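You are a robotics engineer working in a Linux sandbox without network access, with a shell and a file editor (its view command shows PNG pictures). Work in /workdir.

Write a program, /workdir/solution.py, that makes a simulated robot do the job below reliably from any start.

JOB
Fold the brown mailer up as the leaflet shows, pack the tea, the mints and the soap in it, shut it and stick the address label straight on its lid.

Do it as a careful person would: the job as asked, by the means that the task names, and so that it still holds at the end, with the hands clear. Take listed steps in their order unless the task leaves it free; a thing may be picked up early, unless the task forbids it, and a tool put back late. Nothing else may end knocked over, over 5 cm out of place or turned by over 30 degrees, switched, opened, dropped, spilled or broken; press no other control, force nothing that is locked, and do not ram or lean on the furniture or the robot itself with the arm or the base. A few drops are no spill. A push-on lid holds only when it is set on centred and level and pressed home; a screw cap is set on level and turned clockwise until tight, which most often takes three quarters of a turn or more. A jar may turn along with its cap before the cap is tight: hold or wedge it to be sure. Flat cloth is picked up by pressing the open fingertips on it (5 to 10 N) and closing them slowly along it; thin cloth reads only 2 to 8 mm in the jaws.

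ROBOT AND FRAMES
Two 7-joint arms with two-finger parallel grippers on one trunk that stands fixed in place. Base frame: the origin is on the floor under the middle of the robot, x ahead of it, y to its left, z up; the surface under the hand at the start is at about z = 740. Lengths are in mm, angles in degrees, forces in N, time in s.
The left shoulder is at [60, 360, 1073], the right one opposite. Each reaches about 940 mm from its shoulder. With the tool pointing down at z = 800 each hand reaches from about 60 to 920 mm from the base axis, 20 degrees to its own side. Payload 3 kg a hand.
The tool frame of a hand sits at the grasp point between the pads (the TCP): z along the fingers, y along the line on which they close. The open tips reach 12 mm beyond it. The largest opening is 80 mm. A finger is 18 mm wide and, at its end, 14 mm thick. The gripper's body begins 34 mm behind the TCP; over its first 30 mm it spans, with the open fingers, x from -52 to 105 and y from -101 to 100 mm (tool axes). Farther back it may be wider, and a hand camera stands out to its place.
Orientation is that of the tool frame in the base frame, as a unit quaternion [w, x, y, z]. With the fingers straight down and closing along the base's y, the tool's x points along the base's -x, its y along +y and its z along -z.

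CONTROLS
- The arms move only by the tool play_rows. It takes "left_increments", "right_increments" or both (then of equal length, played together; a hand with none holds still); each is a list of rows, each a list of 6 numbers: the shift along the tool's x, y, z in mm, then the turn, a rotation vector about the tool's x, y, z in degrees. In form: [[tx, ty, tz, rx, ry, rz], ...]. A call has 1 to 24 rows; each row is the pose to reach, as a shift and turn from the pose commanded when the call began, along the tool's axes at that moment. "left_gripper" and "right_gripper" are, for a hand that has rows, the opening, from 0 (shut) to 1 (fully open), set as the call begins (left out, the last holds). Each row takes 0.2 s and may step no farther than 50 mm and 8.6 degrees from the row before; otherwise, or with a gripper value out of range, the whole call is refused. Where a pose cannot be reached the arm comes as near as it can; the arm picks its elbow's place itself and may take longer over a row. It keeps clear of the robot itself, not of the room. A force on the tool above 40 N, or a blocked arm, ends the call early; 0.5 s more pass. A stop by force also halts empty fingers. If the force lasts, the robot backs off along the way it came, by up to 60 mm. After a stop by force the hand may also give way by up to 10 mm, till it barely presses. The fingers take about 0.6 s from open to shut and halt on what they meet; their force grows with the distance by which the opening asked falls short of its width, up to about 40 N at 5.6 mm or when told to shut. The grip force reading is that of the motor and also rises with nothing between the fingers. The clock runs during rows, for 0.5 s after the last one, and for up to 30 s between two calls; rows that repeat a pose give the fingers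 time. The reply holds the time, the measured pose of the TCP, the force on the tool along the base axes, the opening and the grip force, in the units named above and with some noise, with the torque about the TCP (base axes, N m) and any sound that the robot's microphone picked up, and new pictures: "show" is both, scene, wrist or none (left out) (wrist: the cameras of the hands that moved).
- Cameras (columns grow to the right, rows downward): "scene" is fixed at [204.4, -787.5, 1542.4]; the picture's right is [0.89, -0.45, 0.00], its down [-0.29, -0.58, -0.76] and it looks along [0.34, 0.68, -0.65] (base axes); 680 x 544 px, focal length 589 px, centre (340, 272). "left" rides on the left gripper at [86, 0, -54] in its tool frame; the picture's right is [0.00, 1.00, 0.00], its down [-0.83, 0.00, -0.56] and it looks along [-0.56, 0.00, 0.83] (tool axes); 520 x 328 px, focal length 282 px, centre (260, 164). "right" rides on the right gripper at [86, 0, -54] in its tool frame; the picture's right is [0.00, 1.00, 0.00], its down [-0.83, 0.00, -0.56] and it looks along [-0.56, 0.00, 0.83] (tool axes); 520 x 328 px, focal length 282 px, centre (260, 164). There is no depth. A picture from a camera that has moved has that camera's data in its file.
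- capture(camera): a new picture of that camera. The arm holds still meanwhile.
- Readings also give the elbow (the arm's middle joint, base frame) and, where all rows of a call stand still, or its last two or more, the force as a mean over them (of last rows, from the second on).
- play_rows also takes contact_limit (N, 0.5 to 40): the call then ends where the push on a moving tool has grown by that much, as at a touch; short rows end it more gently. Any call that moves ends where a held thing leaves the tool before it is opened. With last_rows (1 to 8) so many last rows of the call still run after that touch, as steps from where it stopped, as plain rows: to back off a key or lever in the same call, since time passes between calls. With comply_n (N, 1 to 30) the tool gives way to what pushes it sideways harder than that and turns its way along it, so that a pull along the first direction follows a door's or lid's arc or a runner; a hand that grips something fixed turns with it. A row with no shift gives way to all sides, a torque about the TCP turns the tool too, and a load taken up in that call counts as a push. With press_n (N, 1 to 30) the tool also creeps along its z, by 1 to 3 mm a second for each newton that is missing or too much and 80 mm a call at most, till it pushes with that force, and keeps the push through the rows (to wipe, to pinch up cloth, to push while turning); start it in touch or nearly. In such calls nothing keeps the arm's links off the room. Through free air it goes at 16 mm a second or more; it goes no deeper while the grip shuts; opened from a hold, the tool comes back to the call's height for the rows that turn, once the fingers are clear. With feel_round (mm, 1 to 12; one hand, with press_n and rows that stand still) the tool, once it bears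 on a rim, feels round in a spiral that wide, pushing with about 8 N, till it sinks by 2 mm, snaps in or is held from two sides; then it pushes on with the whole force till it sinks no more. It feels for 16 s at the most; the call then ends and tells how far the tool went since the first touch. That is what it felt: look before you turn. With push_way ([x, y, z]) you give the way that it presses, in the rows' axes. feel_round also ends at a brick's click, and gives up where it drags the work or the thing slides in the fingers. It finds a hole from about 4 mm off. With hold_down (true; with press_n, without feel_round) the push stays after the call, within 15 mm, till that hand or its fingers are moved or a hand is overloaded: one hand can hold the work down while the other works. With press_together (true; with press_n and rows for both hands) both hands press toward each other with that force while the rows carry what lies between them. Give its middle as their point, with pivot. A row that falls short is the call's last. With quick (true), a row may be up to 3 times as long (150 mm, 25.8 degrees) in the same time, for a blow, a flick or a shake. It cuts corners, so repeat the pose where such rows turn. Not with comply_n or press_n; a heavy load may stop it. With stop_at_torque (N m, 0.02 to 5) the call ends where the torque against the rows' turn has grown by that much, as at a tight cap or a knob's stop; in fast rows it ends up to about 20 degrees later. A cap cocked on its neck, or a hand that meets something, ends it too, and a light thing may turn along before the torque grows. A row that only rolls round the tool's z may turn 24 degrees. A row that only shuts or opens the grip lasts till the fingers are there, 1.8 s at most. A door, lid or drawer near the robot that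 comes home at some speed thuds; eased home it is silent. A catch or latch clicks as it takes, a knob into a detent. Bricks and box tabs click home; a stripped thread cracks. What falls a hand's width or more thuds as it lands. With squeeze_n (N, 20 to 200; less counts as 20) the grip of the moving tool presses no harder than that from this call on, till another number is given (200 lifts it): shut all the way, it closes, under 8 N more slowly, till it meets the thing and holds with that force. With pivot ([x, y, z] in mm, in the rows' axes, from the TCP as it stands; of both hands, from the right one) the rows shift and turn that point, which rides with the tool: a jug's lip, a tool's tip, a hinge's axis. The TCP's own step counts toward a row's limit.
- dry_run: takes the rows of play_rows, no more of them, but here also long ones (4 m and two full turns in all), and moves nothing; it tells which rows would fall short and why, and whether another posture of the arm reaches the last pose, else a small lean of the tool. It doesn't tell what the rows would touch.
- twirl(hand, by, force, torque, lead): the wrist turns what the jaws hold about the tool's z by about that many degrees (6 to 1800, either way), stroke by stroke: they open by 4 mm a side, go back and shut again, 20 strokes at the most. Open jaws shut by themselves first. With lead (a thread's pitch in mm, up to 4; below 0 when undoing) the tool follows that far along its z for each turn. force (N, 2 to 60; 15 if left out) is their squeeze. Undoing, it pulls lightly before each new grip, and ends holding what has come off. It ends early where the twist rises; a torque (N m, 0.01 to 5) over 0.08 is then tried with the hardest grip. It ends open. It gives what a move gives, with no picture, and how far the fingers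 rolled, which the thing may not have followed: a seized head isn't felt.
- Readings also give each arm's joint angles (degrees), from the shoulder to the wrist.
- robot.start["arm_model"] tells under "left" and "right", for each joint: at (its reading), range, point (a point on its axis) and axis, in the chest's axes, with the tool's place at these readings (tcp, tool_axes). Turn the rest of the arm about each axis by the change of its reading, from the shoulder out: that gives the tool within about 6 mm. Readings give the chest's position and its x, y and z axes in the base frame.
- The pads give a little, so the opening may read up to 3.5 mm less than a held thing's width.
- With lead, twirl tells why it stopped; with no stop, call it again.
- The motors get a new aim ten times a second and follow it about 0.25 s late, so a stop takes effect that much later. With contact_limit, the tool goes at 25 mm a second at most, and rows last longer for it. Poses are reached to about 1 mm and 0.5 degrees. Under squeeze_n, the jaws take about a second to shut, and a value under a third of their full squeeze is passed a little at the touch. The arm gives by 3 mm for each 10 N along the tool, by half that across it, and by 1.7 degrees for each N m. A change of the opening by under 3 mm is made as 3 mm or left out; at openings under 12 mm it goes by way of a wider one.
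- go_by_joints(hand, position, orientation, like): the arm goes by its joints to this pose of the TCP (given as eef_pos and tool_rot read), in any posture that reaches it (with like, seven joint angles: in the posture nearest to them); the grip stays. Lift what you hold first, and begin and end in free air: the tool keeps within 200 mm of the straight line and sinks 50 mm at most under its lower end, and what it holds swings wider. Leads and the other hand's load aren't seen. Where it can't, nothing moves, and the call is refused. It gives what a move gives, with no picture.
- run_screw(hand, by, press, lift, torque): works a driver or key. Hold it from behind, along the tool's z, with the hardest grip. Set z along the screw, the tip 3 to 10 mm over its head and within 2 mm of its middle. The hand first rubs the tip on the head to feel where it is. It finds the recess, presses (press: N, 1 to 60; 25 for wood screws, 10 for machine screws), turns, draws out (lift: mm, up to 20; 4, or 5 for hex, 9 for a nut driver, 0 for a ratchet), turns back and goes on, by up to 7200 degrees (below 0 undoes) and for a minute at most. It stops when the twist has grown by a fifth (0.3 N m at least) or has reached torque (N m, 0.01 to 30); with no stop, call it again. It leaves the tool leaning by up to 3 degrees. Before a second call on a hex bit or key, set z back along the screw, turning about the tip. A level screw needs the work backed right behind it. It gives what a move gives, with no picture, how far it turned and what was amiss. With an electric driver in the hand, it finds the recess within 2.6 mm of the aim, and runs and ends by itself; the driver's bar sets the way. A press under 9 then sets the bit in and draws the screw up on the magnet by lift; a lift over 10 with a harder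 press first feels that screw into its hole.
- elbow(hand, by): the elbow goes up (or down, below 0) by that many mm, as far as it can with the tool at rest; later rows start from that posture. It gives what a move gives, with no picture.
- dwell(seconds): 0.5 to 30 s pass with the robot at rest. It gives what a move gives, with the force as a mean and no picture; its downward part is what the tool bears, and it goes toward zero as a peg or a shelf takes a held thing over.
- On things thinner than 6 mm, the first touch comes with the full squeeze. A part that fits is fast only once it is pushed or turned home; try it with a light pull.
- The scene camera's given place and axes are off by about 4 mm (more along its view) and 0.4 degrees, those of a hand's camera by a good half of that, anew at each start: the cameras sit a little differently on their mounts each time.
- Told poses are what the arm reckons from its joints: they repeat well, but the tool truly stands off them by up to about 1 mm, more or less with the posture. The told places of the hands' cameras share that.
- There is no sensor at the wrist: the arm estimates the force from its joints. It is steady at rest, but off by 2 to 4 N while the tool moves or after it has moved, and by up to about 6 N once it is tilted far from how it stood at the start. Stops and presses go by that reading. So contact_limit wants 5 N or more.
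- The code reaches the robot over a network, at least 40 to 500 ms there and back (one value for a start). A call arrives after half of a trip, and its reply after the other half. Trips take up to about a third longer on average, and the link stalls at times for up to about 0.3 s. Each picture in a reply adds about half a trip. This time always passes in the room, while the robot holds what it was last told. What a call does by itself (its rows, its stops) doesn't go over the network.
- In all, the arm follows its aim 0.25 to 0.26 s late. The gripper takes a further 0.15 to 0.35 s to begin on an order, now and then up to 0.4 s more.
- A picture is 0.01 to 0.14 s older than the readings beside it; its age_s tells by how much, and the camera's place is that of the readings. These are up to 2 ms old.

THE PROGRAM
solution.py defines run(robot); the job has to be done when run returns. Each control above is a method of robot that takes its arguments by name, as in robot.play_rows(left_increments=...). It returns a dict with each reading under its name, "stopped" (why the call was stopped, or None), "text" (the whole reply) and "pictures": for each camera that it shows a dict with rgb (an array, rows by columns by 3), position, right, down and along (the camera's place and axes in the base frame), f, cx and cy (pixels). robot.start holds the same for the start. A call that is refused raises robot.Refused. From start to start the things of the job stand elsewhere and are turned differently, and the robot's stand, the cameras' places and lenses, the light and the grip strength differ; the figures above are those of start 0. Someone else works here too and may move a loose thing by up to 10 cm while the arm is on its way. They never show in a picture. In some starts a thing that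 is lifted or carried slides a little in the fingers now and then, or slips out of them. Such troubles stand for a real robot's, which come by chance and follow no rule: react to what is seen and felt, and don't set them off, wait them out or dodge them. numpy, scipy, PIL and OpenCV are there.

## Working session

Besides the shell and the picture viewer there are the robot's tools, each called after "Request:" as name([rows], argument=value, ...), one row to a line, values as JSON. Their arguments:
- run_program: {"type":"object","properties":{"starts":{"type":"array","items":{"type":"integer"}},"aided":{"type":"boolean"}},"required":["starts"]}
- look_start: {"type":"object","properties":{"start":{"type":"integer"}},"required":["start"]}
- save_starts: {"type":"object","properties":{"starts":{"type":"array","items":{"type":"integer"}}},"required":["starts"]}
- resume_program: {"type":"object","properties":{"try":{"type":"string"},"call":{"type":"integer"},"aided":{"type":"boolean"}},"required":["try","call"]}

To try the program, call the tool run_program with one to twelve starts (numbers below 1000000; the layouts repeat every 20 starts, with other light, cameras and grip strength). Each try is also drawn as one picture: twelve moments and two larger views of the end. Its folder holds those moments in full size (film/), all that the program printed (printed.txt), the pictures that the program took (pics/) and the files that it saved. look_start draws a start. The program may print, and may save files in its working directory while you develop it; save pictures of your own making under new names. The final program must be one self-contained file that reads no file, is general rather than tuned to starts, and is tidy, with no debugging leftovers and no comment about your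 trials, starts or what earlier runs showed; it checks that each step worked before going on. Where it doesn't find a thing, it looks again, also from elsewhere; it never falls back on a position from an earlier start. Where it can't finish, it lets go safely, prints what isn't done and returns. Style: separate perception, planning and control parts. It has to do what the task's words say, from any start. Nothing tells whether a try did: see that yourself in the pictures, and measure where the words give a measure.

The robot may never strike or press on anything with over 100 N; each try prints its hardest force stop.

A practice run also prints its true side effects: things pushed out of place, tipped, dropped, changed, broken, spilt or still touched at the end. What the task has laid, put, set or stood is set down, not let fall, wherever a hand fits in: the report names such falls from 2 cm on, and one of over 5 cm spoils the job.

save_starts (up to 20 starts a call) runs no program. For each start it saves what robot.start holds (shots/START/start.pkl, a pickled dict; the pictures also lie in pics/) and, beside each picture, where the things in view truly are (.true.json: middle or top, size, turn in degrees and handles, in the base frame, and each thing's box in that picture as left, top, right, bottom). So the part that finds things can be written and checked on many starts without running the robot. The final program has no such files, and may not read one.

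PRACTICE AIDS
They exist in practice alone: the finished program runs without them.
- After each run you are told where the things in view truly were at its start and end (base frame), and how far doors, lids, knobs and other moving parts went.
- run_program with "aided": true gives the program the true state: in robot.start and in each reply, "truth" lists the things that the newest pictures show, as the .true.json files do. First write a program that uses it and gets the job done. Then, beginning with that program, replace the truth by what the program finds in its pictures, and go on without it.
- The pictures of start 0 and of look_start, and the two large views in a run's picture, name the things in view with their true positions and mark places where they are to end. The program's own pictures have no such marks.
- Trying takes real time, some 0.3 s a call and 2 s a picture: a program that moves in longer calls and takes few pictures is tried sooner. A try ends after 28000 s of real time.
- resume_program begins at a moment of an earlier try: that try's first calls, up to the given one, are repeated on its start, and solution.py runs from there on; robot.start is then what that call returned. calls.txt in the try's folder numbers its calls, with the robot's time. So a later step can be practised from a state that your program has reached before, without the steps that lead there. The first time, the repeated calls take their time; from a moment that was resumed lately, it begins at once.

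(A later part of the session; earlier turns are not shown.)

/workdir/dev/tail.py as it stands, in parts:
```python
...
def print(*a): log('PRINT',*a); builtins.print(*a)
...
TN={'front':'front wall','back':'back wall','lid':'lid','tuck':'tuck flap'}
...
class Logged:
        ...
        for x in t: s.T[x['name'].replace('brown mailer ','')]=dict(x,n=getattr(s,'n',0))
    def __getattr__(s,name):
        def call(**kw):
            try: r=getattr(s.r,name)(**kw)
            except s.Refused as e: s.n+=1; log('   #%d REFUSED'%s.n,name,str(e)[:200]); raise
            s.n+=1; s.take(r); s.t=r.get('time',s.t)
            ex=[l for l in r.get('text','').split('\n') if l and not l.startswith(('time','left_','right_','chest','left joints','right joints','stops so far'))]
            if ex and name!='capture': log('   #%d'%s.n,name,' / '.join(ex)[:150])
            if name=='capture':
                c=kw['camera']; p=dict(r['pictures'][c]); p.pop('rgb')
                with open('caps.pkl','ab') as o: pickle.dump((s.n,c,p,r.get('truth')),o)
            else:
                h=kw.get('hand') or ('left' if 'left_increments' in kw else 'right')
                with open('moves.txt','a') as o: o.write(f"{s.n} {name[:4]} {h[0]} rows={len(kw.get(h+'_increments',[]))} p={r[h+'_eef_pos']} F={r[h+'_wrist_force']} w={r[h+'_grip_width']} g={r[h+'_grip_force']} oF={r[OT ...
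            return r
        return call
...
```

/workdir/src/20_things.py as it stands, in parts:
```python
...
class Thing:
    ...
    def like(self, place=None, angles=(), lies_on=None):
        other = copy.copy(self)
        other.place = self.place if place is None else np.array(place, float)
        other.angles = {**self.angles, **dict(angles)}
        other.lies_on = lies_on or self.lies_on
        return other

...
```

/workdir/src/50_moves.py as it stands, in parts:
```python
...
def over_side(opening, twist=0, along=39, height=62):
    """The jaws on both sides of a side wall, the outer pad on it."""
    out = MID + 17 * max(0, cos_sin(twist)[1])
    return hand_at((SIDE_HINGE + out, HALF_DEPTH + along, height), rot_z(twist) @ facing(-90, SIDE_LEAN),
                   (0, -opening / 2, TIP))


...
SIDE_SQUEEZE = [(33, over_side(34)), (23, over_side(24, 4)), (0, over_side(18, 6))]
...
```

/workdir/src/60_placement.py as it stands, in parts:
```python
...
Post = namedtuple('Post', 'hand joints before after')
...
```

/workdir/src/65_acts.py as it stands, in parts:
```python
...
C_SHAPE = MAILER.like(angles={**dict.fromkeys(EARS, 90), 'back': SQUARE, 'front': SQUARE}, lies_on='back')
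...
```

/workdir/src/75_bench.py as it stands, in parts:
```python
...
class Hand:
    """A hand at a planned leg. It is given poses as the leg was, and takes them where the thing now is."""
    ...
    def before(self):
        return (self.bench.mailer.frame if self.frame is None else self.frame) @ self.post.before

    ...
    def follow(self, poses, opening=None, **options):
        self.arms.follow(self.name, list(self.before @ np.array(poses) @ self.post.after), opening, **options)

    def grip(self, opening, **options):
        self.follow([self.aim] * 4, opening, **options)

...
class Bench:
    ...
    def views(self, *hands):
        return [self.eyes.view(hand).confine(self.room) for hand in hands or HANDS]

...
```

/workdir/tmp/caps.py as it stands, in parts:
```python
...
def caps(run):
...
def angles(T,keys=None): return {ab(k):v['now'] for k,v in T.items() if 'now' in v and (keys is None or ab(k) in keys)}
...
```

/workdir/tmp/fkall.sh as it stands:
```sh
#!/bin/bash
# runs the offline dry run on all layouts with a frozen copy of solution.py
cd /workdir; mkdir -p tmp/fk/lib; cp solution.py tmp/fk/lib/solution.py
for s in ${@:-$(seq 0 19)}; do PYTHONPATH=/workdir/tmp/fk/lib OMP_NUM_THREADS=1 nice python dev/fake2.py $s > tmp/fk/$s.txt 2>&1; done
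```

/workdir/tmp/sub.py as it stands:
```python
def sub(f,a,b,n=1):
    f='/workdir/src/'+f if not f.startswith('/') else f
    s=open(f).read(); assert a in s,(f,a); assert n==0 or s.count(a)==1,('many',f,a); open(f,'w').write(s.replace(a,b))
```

```bash
cd /workdir && ./lg 066 170
```

```text
--- 066_start0
  #18 survey [ 571.8 -113.7   62.1] base err [1.8 0.3 0.5] yaw 0.1 
== fold_ear #18 t=38 real=45
  plan ('ear', -1, -1) ['left', 'right'] [ 571.8 -113.7   62.1]
  #39 look [ 572.2 -114.2   62.2] base err [ 1.2  0.8 -0.5] yaw 0.2 lfe=94/90.5
== fold_ear #39 t=96 real=126
  plan ('ear', 1, 1) ['right', 'left'] [ 572.2 -114.2   62.2]
  #62 look [ 572.4 -114.3   62.3] base err [ 1.4  0.7 -0.5] yaw 0.3 rbe=93/?
== fold_ear #62 t=152 real=205
  slide #62 right merit 25 [ 572.4 -114.3   62.3] -> [ 560. -120.   90.]
  #73 look [ 560.6 -118.6   89.7] base err [ 1.6  0.4 -0.5] yaw -0.3 rbe=93/? lfe=94/90.0
  plan ('ear', 1, -1) ['right', 'left'] [ 560.6 -118.6   89.7]
  #97 look [ 560.7 -118.7   89.5] base err [ 0.7  0.3 -0.5] yaw 0.5 rfe=92/?
== fold_ear #97 t=241 real=322
  plan ('ear', -1, 1) ['left', 'right'] [ 560.7 -118.7   89.5]
   #114 play_rows stopped in row 24 (right hand): the force on the tool passed its limit at 40 N (the readings are from after the stop); the commanded pose is now the m
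PRINT fold 1 of the ears: stopped in row 24 (right hand): the force on the tool passed its limit at 40 N (the readings are from after the stop); the commanded pose is now
  #126 look [ 562.5 -119.1   89. ] base err [ 1.5 -0.1 -0.5] yaw 0.0 lbe=99/95.8
== raise_walls #126 t=307 real=408
  plan 1 ['right', 'left', 'right', 'left'] [ 562.5 -119.1   89. ]
   #141 REFUSED go_by_joints it found no way there; nothing moved
   #143 REFUSED go_by_joints it found no way there; nothing moved
  #150 square [ 556.4 -117.8   89.3] back err [ 5.7  0.8 -0.5] yaw 0.3 fw=86/84.6 bw=83/88.0
   #168 play_rows heard: click, click
  #175 look [ 562.4 -116.7   90.1] back err [1.9 1.1 0. ] yaw 0.1 lbe=90/95.7
== lock_second_side #175 t=424 real=588
  slide #175 left merit 25 [ 562.4 -116.7   90.1] -> [620. -60.  70.]
  #186 look [618.3 -59.7  69.6] back err [ 0.7 -0.2  0. ] yaw -0.4 rwt=80/88.9 lfe=132/90.0 lbe=100/95.7
  plan -1 ['left', 'right'] [618.3 -59.7  69.6]
   #201 play_rows stopped in row 2 (right hand): the held thing left the tool; the commanded pose is now the measured one
   #205 play_rows heard: click, click
  #213 look [620.2 -59.1  69.4] back err [1.6 1.5 0. ] yaw 0.4 rwt=80/88.9
== fold_wing #213 t=515 real=708
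  plan -1 ['right', 'left'] [620.2 -59.1  69.4]
  #237 look [618.7 -59.   68.6] back err [1.4 1.4 0. ] yaw 0.6 rwt=80/88.9 llw=96/?
== fold_wing #237 t=574 real=783
   refound #240 tea [549.  220.9 150.2] [550.0, 219.0, 750.0] -29.0
  picked #243 tea left [549.  220.9 150.2] [551.0, 220.0, 860.0] -30.0 44.8
  #251 look [618.5 -59.   68.6] back err [1.3 1.4 0. ] yaw 0.6 rwt=80/88.9
  plan 1 ['right', 'left'] [618.5 -59.   68.6]
  #272 look [618.3 -58.6  69.2] back err [1.8 1.3 0. ] yaw 0.2 rwt=80/88.9 rlw=93/?
== set_upright #272 t=654 real=879
  plan -1 ['left'] [618.3 -58.6  69.2]
  #286 look [518.7 -19.1  68.9] base err [0.7 0.9 0.5] yaw -0.1 
== pack_item #286 t=685 real=917
  slide #286 left merit 19 [518.7 -19.1  68.9] -> [520. 160.  20.]
  #300 look [520.  162.5  20.6] base err [1.  1.5 0.5] yaw 0.6 rwt=80/88.9 riw=100/90.5
   #302 REFUSED go_by_joints it found no way there; nothing moved
   refound #306 soap [440.1 245.3  12.4] [437.0, 246.0, 750.0] -169.0
  picked #309 soap left [440.1 245.3  12.4] [437.0, 244.0, 861.0] -168.0 47.7
  #318 look [530.7 103.2  31. ] base err [1.7 1.2 0.5] yaw 0.0 rwt=80/88.9 riw=100/90.5
  slide #318 left merit 25 [530.7 103.2  31. ] -> [520. 160.  20.]
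  #331 look [520.7 161.9  20.3] base err [1.7 1.9 0.5] yaw 0.3 rwt=80/88.9 riw=100/90.5
  plan lid ['left', 'right'] [520.7 161.9  20.3]
  plan tea ['left'] [520.7 161.9  20.3]
   refound #334 tea [692.2 540.4 150.3] [693.0, 538.0, 750.0] -29.0
  picked #337 tea left [692.2 540.4 150.3] [693.0, 539.0, 860.0] -30.0 44.8
  plan tea ['left'] [520.7 161.9  20.3]
  #351 look [520.6 161.7  20.3] base err [1.6 1.7 0.5] yaw 0.3 rwt=80/88.9 riw=100/90.5
== pack_item #351 t=829 real=1073
  plan mints ['left'] [520.6 161.7  20.3]
   refound #354 mints [ 762.9  155.7 -154.1] [763.0, 155.0, 749.0] 26.0
  picked #357 mints left [ 762.9  155.7 -154.1] [762.0, 156.0, 859.0] 26.0 41.4
  plan mints ['left'] [520.6 161.7  20.3]
  #371 look [523.  162.4  20.6] base err [2.  1.4 0.5] yaw 0.6 rwt=80/88.8 riw=100/90.6
== pack_item #371 t=871 real=1115
  plan soap ['left'] [523.  162.4  20.6]
   refound #374 soap [449.5 510.6  13.2] [447.0, 510.0, 750.0] -168.0
  picked #377 soap left [449.5 510.6  13.2] [447.0, 510.0, 860.0] -168.0 47.7
  plan soap ['left'] [523.  162.4  20.6]
  #393 look [522.7 162.3  20.5] base err [1.7 1.3 0.5] yaw 0.5 rwt=80/88.8 riw=100/90.6
== shut_lid #393 t=919 real=1167
  plan lid ['left', 'right'] [522.7 162.3  20.5]
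  #419 look [524.  157.6  20.4] base err [1.  1.6 0.5] yaw 0.4 l=105/91.0 tf=93/? rwt=80/88.8 riw=100/90.6
== take_label #419 t=991 real=1272
  plan 55 ['right', 'left'] [524.  157.6  20.4]
   #421 REFUSED go_by_joints it found no way there; nothing moved
   refound #426 white None None None
== stick_label #433 t=1020 real=1307
  plan 55 ['right', 'left'] [524.  157.6  20.4]
  #466 look [524.6 157.2  20.3] base err [1.6 1.2 0.5] yaw 0.3 l=105/91.1 rwt=80/88.7 riw=100/90.6
END #466 t=1088 real=1439
    brown mailer [523.0, 156.0, 741.0] 20.0 0 [740.0, 743.0]
    inside 20.0
    lid [523.0, 156.0, 804.0] 91.1
    address label [544.0, 159.0, 806.0] 21.0 2 [804.0, 808.0]
    tea [479.0, 134.0, 753.0] 110.0 0 [743.0, 764.0]
    mints [577.0, 168.0, 752.0] 111.0 0 [743.0, 761.0]
    soap [530.0, 153.0, 753.0] 110.0 0 [743.0, 764.0]
--- 066_start1
  #18 survey [504.2  -1.8 -72.8] base err [0.2 0.2 0.5] yaw 0.2 
== fold_ear #18 t=35 real=42
  plan ('ear', 1, -1) ['left', 'right'] [504.2  -1.8 -72.8]
   #34 play_rows stopped in row 24 (right hand): the force on the tool passed its limit at 40 N (the readings are from after the stop); the commanded pose is now the m
PRINT fold 4 of the ears: stopped in row 24 (right hand): the force on the tool passed its limit at 40 N (the readings are from after the stop); the commanded pose is now
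  #45 look [504.5  -1.8 -73.1] base err [ 0.5  0.2 -0.5] yaw -0.1 rfe=99/97.0
== fold_ear #45 t=100 real=134
  plan ('ear', -1, 1) ['right', 'left'] [504.5  -1.8 -73.1]
  #68 look [504.4  -2.1 -73.3] base err [ 0.4  0.9 -0.5] yaw -0.3 rfe=90/97.0 lbe=93/?
== fold_ear #68 t=152 real=209
   refound #72 soap [435.  302.5  54.2] [435.0, 302.0, 750.0] -126.0
  picked #75 soap left [435.  302.5  54.2] [435.0, 302.0, 861.0] -126.0 47.6
   #81 play_rows stopped in row 5 (left hand): the force on the tool changed by as much as was asked; the commanded pose now lies on the row's line, as far along as th
  #86 look [504.2  -2.3 -73.3] base err [ 0.2  0.7 -0.5] yaw -0.3 rfe=90/97.0
  slide #86 left merit 21 [504.2  -2.3 -73.3] -> [ 440.  120. -110.]
  #99 look [ 440.   120.6 -110.1] base err [-0.   0.6 -0.5] yaw -0.1 rfe=90/? lbe=94/89.4
  plan ('ear', 1, 1) ['left', 'right'] [ 440.   120.6 -110.1]
  #124 look [ 439.6  120.7 -109.9] base err [ 0.6  0.7 -0.5] yaw 0.1 rbe=92/?
== fold_ear #124 t=279 real=358
  plan ('ear', -1, -1) ['right', 'left'] [ 439.6  120.7 -109.9]
  #147 look [ 439.8  120.4 -109.8] base err [-0.2  0.4 -0.5] yaw 0.2 lfe=92/89.6
== raise_walls #147 t=330 real=427
  slide #147 right merit 25 [ 439.8  120.4 -109.8] -> [420. -20. -80.]
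  #160 look [419.9 -20.1 -80. ] base err [-0.1  0.9 -0.5] yaw -0.0 rfe=93/? rbe=92/? lfe=90/? lbe=93/?
  plan -1 ['right', 'left', 'right', 'left'] [419.9 -20.1 -80. ]
  #179 square [422.1 -18.7 -80. ] back err [ 1.1  1.5 -0.1] yaw -0.0 fw=83/85.3 bw=88/87.4
   #204 play_rows left hand out of reach, approached as far as the arm can: row 7 (row 7: the arm is stretched; short by 9.0 mm and 0.0 degrees)
PRINT raise the walls: left hand out of reach, approached as far as the arm can: row 7 (row 7: the arm is stretched; short by 9.0 mm and 0.0 degrees)
   #206 play_rows left hand out of reach, approached as far as the arm can: row 1 (row 1: the arm is stretched; short by 15.0 mm and 0.0 degrees)
   #207 play_rows left hand out of reach, approached as far as the arm can: row 1 (row 1: the arm is stretched; short by 16.0 mm and 0.0 degrees)
  #215 look FAILED
  #231 look FAILED
== raise_walls #231 t=532 real=725
  plan -1 ['right', 'left', 'right', 'left'] [422.1 -18.7 -80. ]
PRINT raise the walls: the mailer has moved
  #243 look FAILED
  #259 look FAILED
== raise_walls #259 t=602 real=798
  plan -1 ['right', 'left', 'right', 'left'] [422.1 -18.7 -80. ]
   #262 play_rows stopped in row 3 (right hand): the force on the tool passed its limit at 40 N (the readings are from after the stop); the commanded pose is now the me
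PRINT raise the walls: stopped in row 3 (right hand): the force on the tool passed its limit at 40 N (the readings are from after the stop); the commanded pose is now the
  #269 look FAILED
  #285 look FAILED
PRINT not done: raise the walls
PRINT not done: lock the second side wall
PRINT not done: fold 2 of the wings
PRINT not done: set the box upright
PRINT not done: pack the tea, mints, soap
PRINT not done: shut the lid
PRINT not done: take the label
PRINT not done: stick the label on
END #285 t=669 real=869
    brown mailer [478.0, -28.0, 786.0] -79.0 46 [741.0, 832.0]
    inside -79.0
    address label [648.0, -230.0, 815.0] -85.0 0 [814.0, 816.0]
    tea [626.0, 408.0, 750.0] 169.0 0 [740.0, 761.0]
    mints [659.0, 310.0, 749.0] 65.0 0 [740.0, 758.0]
    soap [419.0, 571.0, 750.0] -127.0 0 [740.0, 761.0]
--- 066_start3
  #18 survey [327.6  76.1 -96.5] base err [-0.4  1.1  0.5] yaw -0.5 
== fold_ear #18 t=38 real=44
   refound #22 tea [454.2 367.2  58.6] [454.0, 366.0, 750.0] 59.0
  picked #25 tea left [454.2 367.2  58.6] [453.0, 365.0, 861.0] 59.0 44.5
  #34 look [327.3  76.2 -96.5] base err [-0.7  1.2  0.5] yaw -0.5 
   refound #37 mints [533.4 251.8  10.5] [534.0, 253.0, 749.0] -172.0
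  picked #40 mints left [533.4 251.8  10.5] [534.0, 252.0, 859.0] -171.0 41.9
  #48 look [327.4  76.2 -96.5] base err [-0.6  1.2  0.5] yaw -0.5 
  slide #48 left merit 25 [327.4  76.2 -96.5] -> [420.  60. -40.]
  #61 look [381.3  86.2 -77.4] base err [-0.7  1.2  0.5] yaw -0.4 
  slide #61 left merit 25 [381.3  86.2 -77.4] -> [420.  60. -40.]
  #71 look [391.7  92.5 -69.4] base err [-0.3  1.5 -0.5] yaw -0.4 
  slide #71 left merit 25 [391.7  92.5 -69.4] -> [420.  60. -40.]
  #81 look [396.1  90.4 -64.4] base err [-0.9  1.4 -0.5] yaw -0.4 
  slide #81 left merit 25 [396.1  90.4 -64.4] -> [420.  60. -40.]
  #91 look [400.5  84.7 -60.9] base err [-0.5  1.7 -0.5] yaw 0.1 
  slide #91 left merit 25 [400.5  84.7 -60.9] -> [420.  60. -40.]
  #101 look [403.1  81.2 -58.1] base err [-0.9  2.2 -0.5] yaw -0.1 
  slide #101 left merit 25 [403.1  81.2 -58.1] -> [420.  60. -40.]
  #111 look [405.   78.1 -55.4] base err [-1.   2.1 -0.5] yaw -0.4 
PRINT fold 4 of the ears: no place found at which the arms can do the next step
  #113 look [405.   78.1 -55.5] base err [-1.   2.1 -0.5] yaw -0.5 
== fold_ear #113 t=254 real=291
  plan ('ear', 1, -1) ['left', 'right'] [405.   78.1 -55.5]
  #138 look [405.   78.1 -55.5] base err [-1.   2.1 -0.5] yaw -0.5 rfe=92/?
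== fold_ear #138 t=314 real=369
  plan ('ear', 1, 1) ['right', 'left'] [405.   78.1 -55.5]
  #162 look [404.4  79.5 -55.1] base err [-0.6  2.5 -0.5] yaw -0.1 rbe=93/?
== fold_ear #162 t=370 real=445
  plan ('ear', -1, 1) ['right', 'left'] [404.4  79.5 -55.1]
  #194 look [404.   79.5 -55.1] base err [-1.   2.5  0.5] yaw -0.1 lbe=93/90.0
== fold_ear #194 t=445 real=553
  plan ('ear', -1, -1) ['left', 'right'] [404.   79.5 -55.1]
   #209 play_rows right hand out of reach, approached as far as the arm can: row 2 (row 2: the arm would meet the other arm; short by 3.0 mm and 0.0 degrees)
PRINT fold 1 of the ears: right hand out of reach, approached as far as the arm can: row 2 (row 2: the arm would meet the other arm; short by 3.0 mm and 0.0 degrees)
   #211 play_rows right hand out of reach, approached as far as the arm can: row 1 (row 1: the arm would meet the other arm; short by 20.0 mm and 0.0 degrees)
   #212 play_rows right hand out of reach, approached as far as the arm can: row 1 (row 1: the arm would meet the other arm; short by 20.0 mm and 0.0 degrees)
  #221 look [408.3  82.7 -54.5] base err [-0.7  1.7 -0.5] yaw -0.5 lfe=21/?
== fold_ear #221 t=502 real=628
  plan ('ear', -1, -1) ['left', 'right'] [408.3  82.7 -54.5]
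  #240 look [408.4  82.5 -54.5] base err [-0.6  2.5 -0.5] yaw -0.5 lfe=89/?
== raise_walls #240 t=550 real=683
  slide #240 right merit 23 [408.4  82.5 -54.5] -> [480. -40.  10.]
  #254 look [479.8 -39.   10. ] base err [-1.2  2.  -0.5] yaw -0.0 rfe=91/? rbe=90/? lfe=92/90.3 lbe=92/?
  plan -1 ['left', 'right', 'left', 'right'] [479.8 -39.   10. ]
PRINT raise the walls: the walls have not come up
  #278 look [479.  -32.7   9.6] back err [-0.5  1.2 -1.2] yaw 0.6 fw=45/43.1 bw=41/?
== raise_walls #278 t=652 real=825
  plan -1 ['left', 'right', 'left', 'right'] [479.  -32.7   9.6]
  #297 square [480.6 -46.7   9.2] back err [ -2.3   6.6 -17.4] yaw -0.8 fw=85/88.7 bw=96/91.8 l=0/7.6
   #305 play_rows right hand out of reach, approached as far as the arm can: row 6 (row 6: the arm would meet the other arm; short by 27.0 mm and 0.0 degrees)
PRINT raise the walls: right hand out of reach, approached as far as the arm can: row 6 (row 6: the arm would meet the other arm; short by 27.0 mm and 0.0 degrees)
   #307 play_rows right hand out of reach, approached as far as the arm can: row 1 (row 1: the arm would meet the other arm; short by 20.0 mm and 0.0 degrees)
   #308 play_rows right hand out of reach, approached as far as the arm can: row 1 (row 1: the arm would meet the other arm; short by 19.0 mm and 0.0 degrees)
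  #318 look [487.9  56.2  19.1] back err [-0.8  2.6 -0.7] yaw 0.1 fw=56/54.2 bw=48/?
== raise_walls #318 t=744 real=973
  slide #318 left merit 21 [487.9  56.2  19.1] -> [580.  60.  80.]
  #332 look [580.8  60.9  79.9] back err [-1.4  1.5 -0.7] yaw -0.1 rfe=79/90.1 rbe=92/90.1 lfe=85/? lbe=92/?
  plan -1 ['left', 'right', 'left', 'right'] [580.8  60.9  79.9]
PRINT raise the walls: the walls have not come up
  #358 look [578.3  62.   79.4] back err [-1.9  1.4 -0.5] yaw 0.4 fw=54/54.1 bw=46/?
PRINT not done: raise the walls
PRINT not done: lock the second side wall
PRINT not done: fold 2 of the wings
PRINT not done: set the box upright
PRINT not done: pack the tea, mints, soap
PRINT not done: shut the lid
PRINT not done: take the label
PRINT not done: stick the label on
END #358 t=850 real=1115
    brown mailer [562.0, 64.0, 786.0] 79.0 46 [741.0, 831.0]
    inside 79.0
    address label [615.0, -275.0, 815.0] -91.0 0 [814.0, 816.0]
    tea [449.0, 570.0, 750.0] 58.0 0 [740.0, 761.0]
    mints [601.0, 569.0, 749.0] -173.0 0 [740.0, 758.0]
    soap [303.0, 391.0, 750.0] 126.0 0 [740.0, 761.0]
--- 066_start7
  #18 survey [ 578.1 -140.9   -2.4] base err [ 1.1 -0.9  0.5] yaw -0.4 
== fold_ear #18 t=36 real=43
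  plan ('ear', 1, -1) ['left', 'right'] [ 578.1 -140.9   -2.4]
  #48 look [ 578.5 -140.9   -2.7] base err [ 1.5 -0.9 -0.5] yaw 0.3 rfe=92/89.6
== fold_ear #48 t=106 real=150
  plan ('ear', -1, 1) ['right', 'left'] [ 578.5 -140.9   -2.7]
  #78 look [ 579.7 -141.4   -3. ] base err [ 0.7 -1.4 -0.5] yaw -0.0 lbe=114/?
== fold_ear #78 t=173 real=248
  plan ('ear', -1, -1) ['left', 'right'] [ 579.7 -141.4   -3. ]
  #108 look [ 581.7 -141.6   -2.9] base err [ 1.7 -0.6 -0.5] yaw 0.1 lfe=90/89.7
== fold_ear #108 t=237 real=346
   refound #112 mints [444.6 244.  149.4] [443.0, 245.0, 749.0] -30.0
  picked #115 mints right [444.6 244.  149.4] [443.0, 245.0, 859.0] -31.0 41.5
  #125 look [ 581.6 -141.5   -2.9] base err [ 1.6 -0.5 -0.5] yaw 0.1 
  slide #125 left merit 21 [ 581.6 -141.5   -2.9] -> [560. -80.  10.]
  #137 look [562.2 -80.5   9.7] base err [ 1.2 -0.5 -0.5] yaw -0.3 rfe=92/? lfe=92/89.7 lbe=93/?
  plan ('ear', 1, 1) ['right', 'left'] [562.2 -80.5   9.7]
  #159 look [562.  -80.8   9.9] base err [ 1.  -0.8 -0.5] yaw -0.1 rbe=92/?
== raise_walls #159 t=350 real=479
  plan -1 ['left', 'right', 'left', 'right'] [562.  -80.8   9.9]
PRINT raise the walls: the walls have not come up
  #183 look [565.6 -88.5  10. ] back err [  4.3 -11.7   3. ] yaw -0.0 fw=57/43.9 bw=46/?
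== raise_walls #183 t=408 real=568
  slide #183 left merit 25 [565.6 -88.5  10. ] -> [580. -60.  20.]
  #194 look [581.7 -59.9  19.6] back err [  6.3 -10.9   3. ] yaw -0.4 fw=57/43.9 rfe=88/? rbe=91/? lfe=91/89.6 lbe=76/?
  plan -1 ['left', 'right', 'left', 'right'] [581.7 -59.9  19.6]
  #214 square [585.6 -69.1  19.1] back err [-1.6  6.3 -4.1] yaw -0.9 fw=73/88.5 bw=93/91.4 lbe=76/89.2
  #245 look [574.5  -5.7  25.2] back err [ 1.8 -1.1 -0.7] yaw 0.2 fw=55/? bw=48/? low=1/? lwt=22/? liw=5/?
== fold_ear #245 t=562 real=809
  plan ('ear', -1, 1) ['right', 'left'] [574.5  -5.7  25.2]
PRINT fold 1 of the ears: the mailer has moved
  #257 look FAILED
  #273 look FAILED
== fold_ear #273 t=620 real=867
  plan ('ear', -1, 1) ['right', 'left'] [574.5  -5.7  25.2]
PRINT fold 1 of the ears: the mailer has moved
  #285 look FAILED
  #301 look FAILED
PRINT not done: fold 1 of the ears
PRINT not done: raise the walls
PRINT not done: lock the second side wall
PRINT not done: fold 2 of the wings
PRINT not done: set the box upright
PRINT not done: pack the tea, mints, soap
PRINT not done: shut the lid
PRINT not done: take the label
PRINT not done: stick the label on
END #301 t=682 real=928
    brown mailer [583.0, 20.0, 742.0] 38.0 0 [740.0, 743.0]
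    inside 38.0
    lid [488.0, 141.0, 826.0] -0.3
    tuck flap [448.0, 192.0, 886.0] 1.2
    address label [530.0, -432.0, 815.0] -109.0 0 [814.0, 816.0]
    tea [683.0, 260.0, 750.0] 68.0 0 [740.0, 761.0]
    mints [451.0, 330.0, 749.0] 150.0 0 [740.0, 758.0]
    soap [630.0, 344.0, 750.0] -92.0 0 [740.0, 761.0]
```

```bash
cd /workdir && echo $PYTHONPATH; sed -i 's#PYTHONPATH=/workdir/tmp/fk/lib #PYTHONPATH=/workdir/tmp/fk/lib:$PYTHONPATH #' tmp/fkall.sh; ls runs/066_start1 | head -20; sed -n 180,186p runs/066_start1/calls.txt | cut -c1-250; awk '$1>=176 && $1<=204' runs/066_start1/moves.txt | cut -c1-175; echo;  awk '$1>=150 && $1<=172' runs/066_start0/moves.txt | cut -c1-175
```

```text
calls.txt
caps.pkl
film
film.png
log.txt
moves.txt
pics
printed.txt
solution.py
states.pkl
180 422.8 s go_by_joints
181 424.2 s play_rows
182 425.4 s play_rows
183 427.2 s play_rows
184 429.4 s play_rows
185 431.4 s play_rows
186 433.4 s play_rows
176 play l rows=20 p=[509.0, 96.6, 822.6] F=[-0.8, -0.7, 8.1] w=2.8 g=30.7 oF=[-0.9, -0.5, 0.2] q=[12, 53, 9, 83, 22, 104, 24]
179 play l rows=3 p=[506.5, 95.9, 819.1] F=[-1.3, 2.5, 10.7] w=2.8 g=31.1 oF=[-0.9, -0.3, 0.1] q=[12, 53, 9, 83, 22, 103, 24]
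180 go_b r rows=0 p=[504.9, -25.7, 971.9] F=[-0.1, -1.6, 0.7] w=55.6 g=0.1 oF=[-1.0, 1.4, 10.4] q=[8, 6, 26, 132, 25, 34, -86]
181 play r rows=3 p=[506.3, -25.1, 907.3] F=[0.1, -2.2, 2.4] w=35.7 g=0.1 oF=[-1.3, 2.0, 10.1] q=[3, 15, 32, 133, 23, 24, -87]
182 play r rows=2 p=[506.1, -25.0, 889.1] F=[0.1, -0.5, 4.1] w=35.7 g=0.0 oF=[-1.1, 2.1, 10.0] q=[3, 17, 32, 133, 22, 22, -87]
183 play r rows=5 p=[507.5, -25.3, 883.5] F=[-0.3, -0.3, 7.0] w=35.7 g=0.1 oF=[-1.5, 1.0, 7.4] q=[4, 18, 32, 133, 22, 21, -87]
184 play l rows=4 p=[505.8, 95.9, 817.1] F=[-0.9, 0.3, 0.5] w=23.8 g=0.2 oF=[-0.6, -1.0, 5.8] q=[12, 53, 9, 83, 22, 103, 24]
185 play r rows=6 p=[508.7, -25.2, 881.4] F=[0.0, -2.9, 24.7] w=35.3 g=0.1 oF=[-0.9, 0.4, 0.4] q=[4, 19, 31, 132, 21, 21, -87]
186 play l rows=6 p=[552.0, 175.4, 923.9] F=[-0.1, -1.1, 0.1] w=23.8 g=0.2 oF=[-0.4, -1.1, 25.3] q=[6, 46, 7, 78, 19, 117, 23]
187 go_b l rows=0 p=[562.6, 230.8, 943.4] F=[-0.8, -0.4, 2.1] w=23.8 g=0.0 oF=[-1.0, -0.1, 25.1] q=[-41, 32, 62, 112, -25, 77, 34]
188 go_b l rows=0 p=[410.7, 231.4, 938.2] F=[0.8, 0.7, 1.4] w=23.8 g=0.0 oF=[0.0, -0.8, 23.7] q=[-97, 39, 112, 156, -48, 52, 64]
189 play l rows=3 p=[414.4, 232.1, 848.3] F=[0.2, 0.9, 1.5] w=44.8 g=0.1 oF=[0.2, 1.3, 25.5] q=[-74, 25, 83, 156, -52, 32, 66]
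190 play l rows=24 p=[582.6, 153.6, 805.8] F=[-2.0, 1.9, 0.6] w=44.8 g=0.2 oF=[0.1, -1.7, 22.9] q=[-14, 81, 52, 56, -16, 116, 43]
191 play l rows=16 p=[518.6, 82.6, 806.5] F=[2.3, -1.9, -0.8] w=45.1 g=0.7 oF=[-0.8, -2.5, 22.7] q=[-18, 77, 56, 77, -14, 102, 50]
192 play l rows=2 p=[518.1, 86.6, 807.1] F=[2.4, -3.0, 0.9] w=45.1 g=0.6 oF=[-0.6, -2.8, 22.9] q=[-19, 77, 56, 78, -14, 102, 50]
193 play l rows=4 p=[517.7, 87.7, 806.6] F=[0.0, 1.2, 0.4] w=31.8 g=3.6 oF=[-0.5, -2.6, 22.8] q=[-19, 76, 56, 78, -14, 102, 50]
194 play l rows=2 p=[515.2, 90.8, 807.0] F=[-0.1, -2.8, 0.0] w=31.5 g=1.4 oF=[-0.4, -2.2, 22.9] q=[-17, 77, 55, 76, -15, 105, 48]
195 play l rows=4 p=[515.2, 92.4, 806.6] F=[-3.2, 0.5, -0.2] w=22.4 g=3.9 oF=[0.2, -2.3, 22.7] q=[-17, 76, 55, 77, -15, 105, 48]
196 play l rows=2 p=[515.1, 93.7, 806.9] F=[-0.5, -5.6, -0.5] w=22.0 g=2.7 oF=[0.1, -1.8, 22.7] q=[-16, 77, 55, 76, -16, 107, 47]
197 play l rows=4 p=[515.8, 93.8, 806.8] F=[-1.5, -4.7, 2.7] w=17.1 g=31.5 oF=[0.7, -1.7, 23.1] q=[-17, 76, 55, 76, -15, 106, 48]
198 play l rows=23 p=[514.9, 98.1, 806.6] F=[-0.8, -5.2, 0.5] w=11.2 g=31.2 oF=[0.6, 0.8, 24.8] q=[-16, 77, 55, 74, -17, 108, 46]
199 play l rows=24 p=[514.8, 98.5, 806.9] F=[-0.2, -1.3, 1.1] w=10.5 g=30.4 oF=[0.4, 2.2, 24.6] q=[-17, 77, 56, 76, -17, 107, 48]
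200 play l rows=1 p=[514.6, 98.3, 806.9] F=[1.1, -2.4, 0.7] w=11.2 g=31.0 oF=[0.0, 2.0, 24.6] q=[-16, 77, 56, 75, -17, 109, 47]
201 play l rows=24 p=[515.2, 98.7, 806.9] F=[0.2, -2.1, 0.6] w=10.5 g=30.6 oF=[0.0, 1.5, 25.0] q=[-17, 77, 56, 76, -17, 107, 48]
202 play l rows=1 p=[515.2, 98.6, 806.8] F=[1.1, -2.0, 0.4] w=11.2 g=31.0 oF=[0.1, 2.5, 24.4] q=[-16, 78, 56, 74, -18, 109, 47]
203 play l rows=4 p=[514.2, 99.1, 806.9] F=[0.1, 0.4, 0.1] w=30.1 g=0.1 oF=[-0.5, 1.8, 24.6] q=[-16, 78, 56, 74, -18, 110, 46]
204 play l rows=8 p=[588.3, 101.8, 877.4] F=[-0.4, 1.1, -0.9] w=30.1 g=0.1 oF=[-0.8, 0.6, 24.8] q=[5, 85, 50, 26, -15, 136, 39]

150 play l rows=5 p=[452.7, -17.8, 818.6] F=[0.2, 4.5, 15.7] w=3.0 g=40.2 oF=[0.0, 0.2, -0.3] q=[4, 42, 50, 137, -129, 80, -32]
151 go_b r rows=0 p=[480.4, -138.2, 972.0] F=[-1.0, -0.4, -0.1] w=55.9 g=0.0 oF=[-0.2, 4.4, 13.6] q=[37, -6, -14, 142, 28, 42, -86]
152 play r rows=3 p=[473.1, -137.8, 907.2] F=[-1.4, 0.5, -0.4] w=35.9 g=0.1 oF=[-0.8, 4.5, 14.3] q=[38, 2, -13, 144, 38, 34, -96]
153 play r rows=2 p=[472.8, -138.4, 888.0] F=[-1.4, -0.9, -1.8] w=35.9 g=0.1 oF=[-1.0, 4.0, 13.7] q=[38, 5, -12, 144, 42, 32, -99]
154 play r rows=5 p=[472.6, -137.6, 883.8] F=[-2.7, 0.1, 5.1] w=36.3 g=1.2 oF=[0.7, 3.1, 10.3] q=[38, 6, -12, 144, 42, 32, -99]
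155 play l rows=4 p=[453.5, -17.3, 817.0] F=[-0.9, 3.5, 2.0] w=23.7 g=0.1 oF=[-1.5, 0.2, 2.4] q=[4, 42, 50, 136, -130, 81, -32]
156 play r rows=6 p=[476.6, -137.8, 881.0] F=[0.5, -0.9, 23.4] w=36.3 g=0.5 oF=[-0.9, 3.5, 2.0] q=[38, 6, -11, 144, 44, 30, -102]
157 play l rows=7 p=[393.5, 53.0, 923.4] F=[-3.4, 2.7, 0.8] w=23.7 g=0.0 oF=[-1.2, -2.0, 25.8] q=[-26, -5, 81, 154, -110, 48, -25]
158 go_b l rows=0 p=[532.3, 130.1, 939.0] F=[-1.2, -1.2, -0.2] w=23.7 g=0.1 oF=[-1.1, -1.0, 24.3] q=[-52, 38, 81, 128, -48, 56, -122]
159 play l rows=3 p=[523.0, 130.9, 847.2] F=[0.0, -0.8, 0.0] w=44.8 g=0.2 oF=[-1.0, -1.0, 25.1] q=[-41, 42, 66, 130, -58, 47, -116]
160 play l rows=24 p=[371.2, 25.3, 806.3] F=[-1.9, 3.9, 2.9] w=44.8 g=0.0 oF=[-1.4, -1.4, 23.9] q=[10, 36, 50, 148, -123, 84, -21]
161 play l rows=17 p=[445.3, -33.7, 806.9] F=[-5.1, 1.7, -0.3] w=45.1 g=0.5 oF=[0.3, -1.1, 23.5] q=[11, 42, 45, 134, -127, 79, -30]
162 play l rows=2 p=[445.8, -30.4, 806.8] F=[-3.3, -0.4, 0.4] w=45.1 g=1.7 oF=[-0.1, -1.4, 23.7] q=[11, 41, 45, 134, -127, 79, -29]
163 play l rows=4 p=[445.2, -28.6, 806.5] F=[-3.9, 3.7, -0.5] w=31.4 g=3.6 oF=[0.0, -1.3, 23.4] q=[11, 41, 45, 134, -127, 79, -29]
164 play l rows=2 p=[446.9, -24.8, 807.2] F=[-0.5, -2.1, -0.1] w=34.4 g=1.6 oF=[-0.2, -1.3, 23.5] q=[12, 42, 45, 133, -123, 81, -29]
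165 play l rows=4 p=[446.8, -23.8, 806.9] F=[0.7, -0.7, 3.4] w=21.5 g=2.3 oF=[-1.7, -1.5, 24.1] q=[12, 42, 45, 134, -123, 81, -29]
166 play l rows=2 p=[446.6, -22.6, 807.0] F=[0.6, -4.7, 1.4] w=21.8 g=2.5 oF=[-1.2, -0.9, 23.6] q=[11, 43, 46, 133, -122, 83, -29]
167 play l rows=4 p=[445.4, -22.3, 806.8] F=[-1.2, -1.3, 3.5] w=15.2 g=39.6 oF=[-0.8, -0.7, 23.4] q=[11, 42, 46, 134, -124, 82, -29]
168 play l rows=24 p=[446.4, -17.8, 807.0] F=[0.4, 1.9, 4.3] w=10.4 g=39.8 oF=[-2.5, 0.6, 24.6] q=[12, 42, 46, 133, -120, 83, -29]
169 play l rows=4 p=[446.6, -17.1, 806.2] F=[-1.3, 4.3, 1.0] w=30.3 g=0.2 oF=[-1.7, 0.3, 24.1] q=[12, 43, 46, 132, -119, 84, -28]
170 play l rows=8 p=[365.1, -28.6, 902.8] F=[-1.5, 4.2, 1.1] w=30.3 g=0.2 oF=[-2.6, -0.2, 23.8] q=[7, 27, 64, 141, -101, 84, -31]
171 play r rows=2 p=[472.8, -138.4, 960.4] F=[-2.0, 0.3, -0.3] w=35.9 g=0.0 oF=[-1.4, 5.5, 0.7] q=[36, -5, -12, 144, 30, 40, -88]
172 go_b r rows=0 p=[488.6, -382.6, 1128.5] F=[-1.6, 1.3, -0.4] w=35.9 g=0.1 oF=[-1.1, 4.4, 1.6] q=[-2, -23, -1, 134, 0, 69, -92]
```

```bash
cd /workdir && cat tmp/sub.py && python - <<'E'
import sys; sys.path+=['tmp']
from sub import sub
sub('dev/tail.py',"""q={[round(x) for x in r[h+'_joint angles']]}\\n")""","""q={[round(x) for x in r[h+'_joint angles']]} | {s.changes()}\\n")""")
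sub('dev/tail.py',"""    def __getattr__(s,name):""","""    def changes(s):
        out=[]; old=s.__dict__.setdefault('old',{})
        for k,t in s.T.items():
            if 'now' in t and abs(t['now']-old.get(k,0))>0.25: old[k]=t['now']; out.append('%s=%s'%(''.join(w[0] for w in k.split()),t['now']))
            elif 'now' not in t and 'centre' in t and k not in TN.values():
                v=[*t['centre'],t.get('yaw',0)]
                if max(abs(a-b) for a,b in zip(v,old.get(k,[0]*4)))>1.5: old[k]=v; out.append('%s@%s'%(k.split()[-1],','.join('%d'%x for x in v)))
        return ' '.join(out)
    def __getattr__(s,name):""")
E
cat > tmp/e8.py <<'E'
def experiment(b):
    b.mailer=C_SHAPE.like((422.1,-18.7,-80.0))
    w=Hand(b,Post('left',None,np.diag([-1,1,1.,1]),np.diag([1,-1,1.,1])))
    b.arms.aims['left']=w.before@SIDE_SQUEEZE[-1][1]@w.post.after
    b.arms.robot.n=196
    b.views()
    w.grip(0)
    b.views()
    for tw in (0,-7,-14): w.follow([over_side(13,tw)],0,step=3,turn=2)
    b.views()
    for o,tw in ((11,-7),(10,0),(11,9)): w.follow([over_side(o,tw)],0,step=3,turn=2)
    b.views()
    if b.arms.clicks: return
    for al in (36,33,36,39): 
        w.follow([over_side(10,0,along=al)],0,step=1,turn=2)
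        if b.arms.clicks: return
    for o,tw in ((13,-14),(14,-20),(10,0),(12,14),(10,0)):
        w.follow([over_side(o,tw)],0,step=3,turn=2)
        if b.arms.clicks: return
    w.grip(22); w.follow([over_side(22,0,along=25)],step=3); w.follow([over_side(12,0,along=25)],0,step=3); w.grip(0)
    for o,tw in ((13,-14),(10,0),(12,9),(10,0)):
        w.follow([over_side(o,tw,along=25)],0,step=3,turn=2)
        if b.arms.clicks: return
E
./dv 066_start1 147 x=tmp/e8.py; (tmp/fkall.sh > /dev/null 2>&1 &) ; sleep 1
```

```text
def sub(f,a,b,n=1):
    f='/workdir/src/'+f if not f.startswith('/') else f
    s=open(f).read(); assert a in s,(f,a); assert n==0 or s.count(a)==1,('many',f,a); open(f,'w').write(s.replace(a,b))
Traceback (most recent call last):
  File "<stdin>", line 3, in <module>
  File "/workdir/tmp/sub.py", line 3, in sub
    s=open(f).read(); assert a in s,(f,a); assert n==0 or s.count(a)==1,('many',f,a); open(f,'w').write(s.replace(a,b))
      ~~~~^^^
FileNotFoundError: [Errno 2] No such file or directory: '/workdir/src/dev/tail.py'
```

Request:
resume_program(try="066_start1", call=196, aided=true)

```text
start 1: the program ran to its end; ended at 505 s after 33 calls; force stops 1, the hardest at 40 N; side effects: wo box front is still touched; wo box left side is still touched; wo box left inner is still touched; picture: runs/067_start1/film.png
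truly, at the start (base frame, mm): brown mailer middle [504.0, -2.0, 741.0], turned -73.0 degrees; tea middle [626.0, 408.0, 750.0], turned 169.0 degrees; brown mailer inside top [508.0, -1.0, 743.0], turned -73.0 degrees; mints middle [659.0, 310.0, 749.0], turned 65.0 degrees; soap middle [435.0, 302.0, 750.0], turned -126.0 degrees; address label middle [648.0, -230.0, 815.0], turned -85.0 degrees; brown mailer right wall top middle [555.0, -167.0, 741.0], turned to 0.0 degrees (shut 90.0, open 0.0); brown mailer right outer wall middle [544.0, -132.0, 741.0], turned to 0.0 degrees (shut 90.0, open 0.0); brown mailer right inner wall middle [565.0, -200.0, 741.0], turned to 0.0 degrees (shut 90.0, open 0.0); brown mailer right front ear middle [453.0, -151.0, 741.0], turned to -0.0 degrees (shut 90.0, open 0.0); label feeder middle [688.0, -226.0, 777.0], turned -85.0 degrees; brown mailer left inner wall middle [443.0, 196.0, 741.0], turned to 0.0 degrees (shut 90.0, open 0.0); brown mailer right back ear middle [630.0, -97.0, 741.0], turned to 0.0 degrees (shut 90.0, open 0.0); brown mailer left back ear middle [555.0, 147.0, 741.0], turned to 0.0 degrees (shut 90.0, open 0.0); brown mailer left lid wing middle [649.0, 164.0, 741.0], turned to 0.0 degrees (shut 90.0, open 0.0); brown mailer left wall top middle [453.0, 162.0, 741.0], turned to 0.0 degrees (shut 90.0, open 0.0)
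truly, at the end (base frame, mm): brown mailer middle [479.0, -10.0, 803.0], turned -79.0 degrees; tea middle [626.0, 408.0, 750.0], turned 169.0 degrees; mints middle [659.0, 310.0, 749.0], turned 65.0 degrees; soap middle [419.0, 571.0, 750.0], turned -127.0 degrees; address label middle [648.0, -230.0, 815.0], turned -85.0 degrees; brown mailer left outer wall middle [491.0, 98.0, 804.0], turned to 90.4 degrees (shut 90.0, open 0.0); brown mailer front wall middle [510.0, -4.0, 865.0], turned to 90.7 degrees (shut 90.0, open 0.0); brown mailer left front ear middle [490.0, 94.0, 837.0], turned to 89.9 degrees (shut 90.0, open 0.0); brown mailer right front ear middle [528.0, -102.0, 837.0], turned to 90.3 degrees (shut 90.0, open 0.0); brown mailer right outer wall middle [506.0, -143.0, 803.0], turned to 0.6 degrees (shut 90.0, open 0.0); brown mailer lid middle [603.0, 15.0, 742.0], turned to 0.3 degrees (shut 90.0, open 0.0); brown mailer right inner wall middle [521.0, -213.0, 803.0], turned to -0.1 degrees (shut 90.0, open 0.0); brown mailer tuck flap middle [690.0, 32.0, 743.0], turned to -0.0 degrees (shut 90.0, open 0.0); label feeder middle [688.0, -226.0, 777.0], turned -85.0 degrees; leaflet middle [922.0, 75.0, 873.0], turned -91.0 degrees
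truly, parts that move: brown mailer right wall top turns from 90 (shut) to 0 (open) degrees: 0 at the start, -0.1 to 0 on the way, -0.1 at the end; brown mailer right outer wall turns from 90 (shut) to 0 (open) degrees: 0 at the start, 0 to 0.6 on the way, 0.6 at the end; brown mailer right inner wall turns from 90 (shut) to 0 (open) degrees: 0 at the start, -0.1 to 0 on the way, -0.1 at the end; brown mailer right front ear turns from 90 (shut) to 0 (open) degrees: -0 at the start, -0 to 172 on the way, 90.3 at the end; brown mailer left inner wall turns from 90 (shut) to 0 (open) degrees: 0 at the start, 0 to 131.6 on the way, 100.2 at the end; brown mailer right back ear turns from 90 (shut) to 0 (open) degrees: 0 at the start, 0 to 172 on the way, 89.7 at the end; brown mailer left back ear turns from 90 (shut) to 0 (open) degrees: 0 at the start, 0 to 172 on the way, 90 at the end; brown mailer left lid wing turns from 90 (shut) to 0 (open) degrees: 0 at the start, 0 to 0 on the way, 0 at the end
```

```bash
cd /workdir && python - <<'E'
import sys; sys.path+=['tmp']
from sub import sub
sub('/workdir/dev/tail.py',"""q={[round(x) for x in r[h+'_joint angles']]}\\n")""","""q={[round(x) for x in r[h+'_joint angles']]} | {s.changes()}\\n")""")
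sub('/workdir/dev/tail.py',"""    def __getattr__(s,name):""","""    def changes(s):
        out=[]; old=s.__dict__.setdefault('old',{})
        for k,t in s.T.items():
            if 'now' in t and abs(t['now']-old.get(k,0))>0.25: old[k]=t['now']; out.append('%s=%s'%(''.join(w[0] for w in k.split()),t['now']))
            elif 'now' not in t and 'centre' in t and k not in TN.values() and k!='inside':
                v=[*t['centre'],t.get('yaw',0)]
                if max(abs(a-b) for a,b in zip(v,old.get(k,[0]*4)))>1.5: old[k]=v; out.append('%s@%s'%(k.split()[-1],','.join('%d'%x for x in v)))
        return ' '.join(out)
    def __getattr__(s,name):""")
from caps import *
for n,c,p,T in caps('067'): print(n,c,angles(T,'fw bw low lwt liw lfe lbe'.split()))
E
./lg 067; cut -c1-120 runs/067*/moves.txt; ./mont 067 left 2 1 -4: rot
```

```text
197 left {'lwt': 98.2, 'liw': 63.0, 'low': 89.1, 'fw': 89.8, 'lfe': 89.5, 'lbe': 89.5, 'bw': 88.3}
198 right {'lwt': 98.2, 'liw': 63.0, 'low': 89.1, 'fw': 89.8, 'lfe': 89.5, 'lbe': 89.5, 'bw': 88.3}
200 left {'lwt': 81.6, 'liw': 84.5, 'low': 90.4, 'fw': 89.8, 'lfe': 90.1, 'lbe': 90.0, 'bw': 88.3}
201 right {'lwt': 81.0, 'liw': 85.3, 'low': 90.4, 'fw': 89.8, 'lfe': 90.1, 'lbe': 90.0, 'bw': 88.3}
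205 left {'lwt': 48.0, 'liw': 123.8, 'low': 90.3, 'fw': 89.8, 'lfe': 89.9, 'lbe': 89.9, 'bw': 88.7}
206 right {'lwt': 47.9, 'liw': 124.3, 'low': 90.4, 'fw': 89.8, 'lfe': 90.0, 'lbe': 90.0, 'bw': 88.7}
210 left {'lwt': 74.4, 'liw': 105.8, 'low': 90.4, 'fw': 89.8, 'lfe': 90.0, 'lbe': 90.0, 'bw': 89.0}
211 right {'lwt': 74.4, 'liw': 105.8, 'low': 90.4, 'fw': 89.8, 'lfe': 90.0, 'lbe': 90.0, 'bw': 88.9}
228 left {'liw': 100.2, 'low': 90.4, 'lwt': 80.1, 'fw': 90.7, 'lfe': 89.9, 'lbe': 90.0, 'bw': 88.9}
229 right {'liw': 100.2, 'low': 90.4, 'lwt': 80.1, 'fw': 90.7, 'lfe': 89.9, 'lbe': 90.0, 'bw': 88.9}
--- 067_start1
   #227 play_rows heard: click, click
END #227 t=504 real=75
    brown mailer [479.0, -10.0, 803.0] -79.0 89 [742.0, 864.0]
    inside -79.0
    lid [603.0, 15.0, 742.0] 0.3
    tea [626.0, 408.0, 750.0] 169.0 0 [740.0, 761.0]
    mints [659.0, 310.0, 749.0] 65.0 0 [740.0, 758.0]
    soap [419.0, 571.0, 750.0] -127.0 0 [740.0, 761.0]
199 play l rows=4 p=[515.8, 94.0, 807.0] F=[-1.5, -2.6, 2.5] w=17.1 g=30.8 oF=[0.1, -1.8, 22.7] q=[-17, 76, 55, 76, -15,
202 play l rows=4 p=[516.7, 97.6, 807.1] F=[1.8, 3.2, 2.5] w=9.1 g=30.7 oF=[-0.4, -2.7, 23.2] q=[-20, 76, 56, 79, -15, 1
203 play l rows=4 p=[515.4, 98.1, 806.9] F=[-0.7, -2.8, 3.1] w=10.1 g=30.8 oF=[-0.1, -2.6, 22.7] q=[-24, 75, 56, 84, -12
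204 play l rows=4 p=[514.6, 99.0, 806.8] F=[0.0, -3.5, 1.9] w=12.6 g=31.4 oF=[-1.1, -1.9, 24.6] q=[-28, 74, 57, 90, -9, 
207 play l rows=4 p=[514.2, 98.6, 806.7] F=[-1.5, -4.1, -0.2] w=10.1 g=30.6 oF=[-0.9, -1.4, 25.2] q=[-24, 75, 56, 85, -1
208 play l rows=4 p=[514.2, 98.6, 806.5] F=[-2.4, -0.9, 1.3] w=9.1 g=31.1 oF=[0.0, -0.9, 24.8] q=[-21, 76, 56, 81, -14, 
209 play l rows=5 p=[515.3, 98.3, 806.5] F=[-0.3, -3.1, 1.3] w=11.2 g=31.0 oF=[0.4, -1.1, 24.5] q=[-16, 77, 55, 74, -17,
212 play l rows=5 p=[514.9, 98.8, 806.8] F=[3.4, -2.3, 0.2] w=9.1 g=31.0 oF=[-1.5, -1.8, 24.5] q=[-21, 76, 56, 81, -14, 
213 play l rows=4 p=[512.9, 98.6, 806.8] F=[6.1, 0.9, 1.5] w=9.1 g=30.8 oF=[-2.6, -1.8, 24.5] q=[-21, 75, 56, 81, -14, 1
214 play l rows=4 p=[513.1, 98.6, 806.6] F=[1.7, 0.6, 0.7] w=9.1 g=30.9 oF=[-1.6, -1.4, 24.2] q=[-21, 76, 56, 81, -14, 1
215 play l rows=3 p=[513.4, 98.6, 806.3] F=[-3.4, 0.6, 0.7] w=9.1 g=30.6 oF=[0.0, -0.8, 23.5] q=[-21, 76, 55, 80, -13, 1
216 play l rows=7 p=[514.3, 99.4, 806.6] F=[-3.0, -2.5, 2.0] w=12.2 g=31.3 oF=[-0.2, -0.9, 24.0] q=[-28, 74, 57, 90, -10
217 play l rows=4 p=[515.0, 100.3, 806.3] F=[-3.1, -3.5, 0.7] w=14.7 g=31.0 oF=[0.1, -1.6, 24.2] q=[-32, 73, 57, 95, -7,
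218 play l rows=10 p=[514.6, 99.0, 806.3] F=[-3.2, -2.0, -0.1] w=8.8 g=31.0 oF=[0.5, 0.3, 23.3] q=[-21, 76, 56, 80, -14,
219 play l rows=7 p=[514.3, 98.2, 806.5] F=[1.4, -4.3, 1.6] w=13.3 g=31.3 oF=[0.2, -0.1, 22.9] q=[-13, 77, 54, 71, -19, 
220 play l rows=7 p=[515.2, 98.9, 806.7] F=[0.8, -0.7, 0.5] w=8.8 g=31.2 oF=[-0.4, -0.8, 23.5] q=[-21, 76, 56, 80, -14, 
221 play l rows=4 p=[514.9, 98.7, 806.9] F=[0.1, -0.5, 0.0] w=22.0 g=0.2 oF=[-0.1, -0.7, 23.2] q=[-21, 76, 56, 80, -14, 
222 play l rows=6 p=[503.5, 91.3, 806.8] F=[2.7, 2.0, 0.4] w=22.0 g=1.3 oF=[-1.6, -2.1, 24.0] q=[-21, 75, 56, 83, -14, 1
223 play l rows=2 p=[502.5, 96.6, 807.0] F=[1.1, 0.8, 1.9] w=9.1 g=30.7 oF=[-1.3, -1.3, 24.1] q=[-22, 75, 56, 84, -14, 1
224 play l rows=4 p=[502.5, 96.5, 807.0] F=[1.2, 0.8, 1.8] w=9.1 g=31.1 oF=[-1.2, -1.1, 24.1] q=[-22, 75, 56, 84, -14, 1
225 play l rows=8 p=[500.9, 97.1, 806.7] F=[-2.7, -3.4, 1.8] w=12.2 g=31.0 oF=[-1.5, -1.3, 24.0] q=[-30, 74, 57, 93, -10
226 play l rows=8 p=[500.9, 96.6, 806.4] F=[0.4, -0.1, 1.3] w=9.4 g=31.0 oF=[-0.5, -0.2, 24.1] q=[-23, 76, 57, 85, -14, 
227 play l rows=5 p=[501.1, 96.0, 806.4] F=[1.6, 0.9, 1.6] w=11.5 g=31.0 oF=[-0.8, -0.3, 24.3] q=[-18, 76, 56, 79, -17, Traceback (most recent call last):
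  File "/workdir/./mont", line 10, in <module>
    if len(a)>6: i=np.ascontiguousarray(np.rot90(i,int(a[6])))
                                                   ~~~^^^^^^
ValueError: invalid literal for int() with base 10: 'rot'
```

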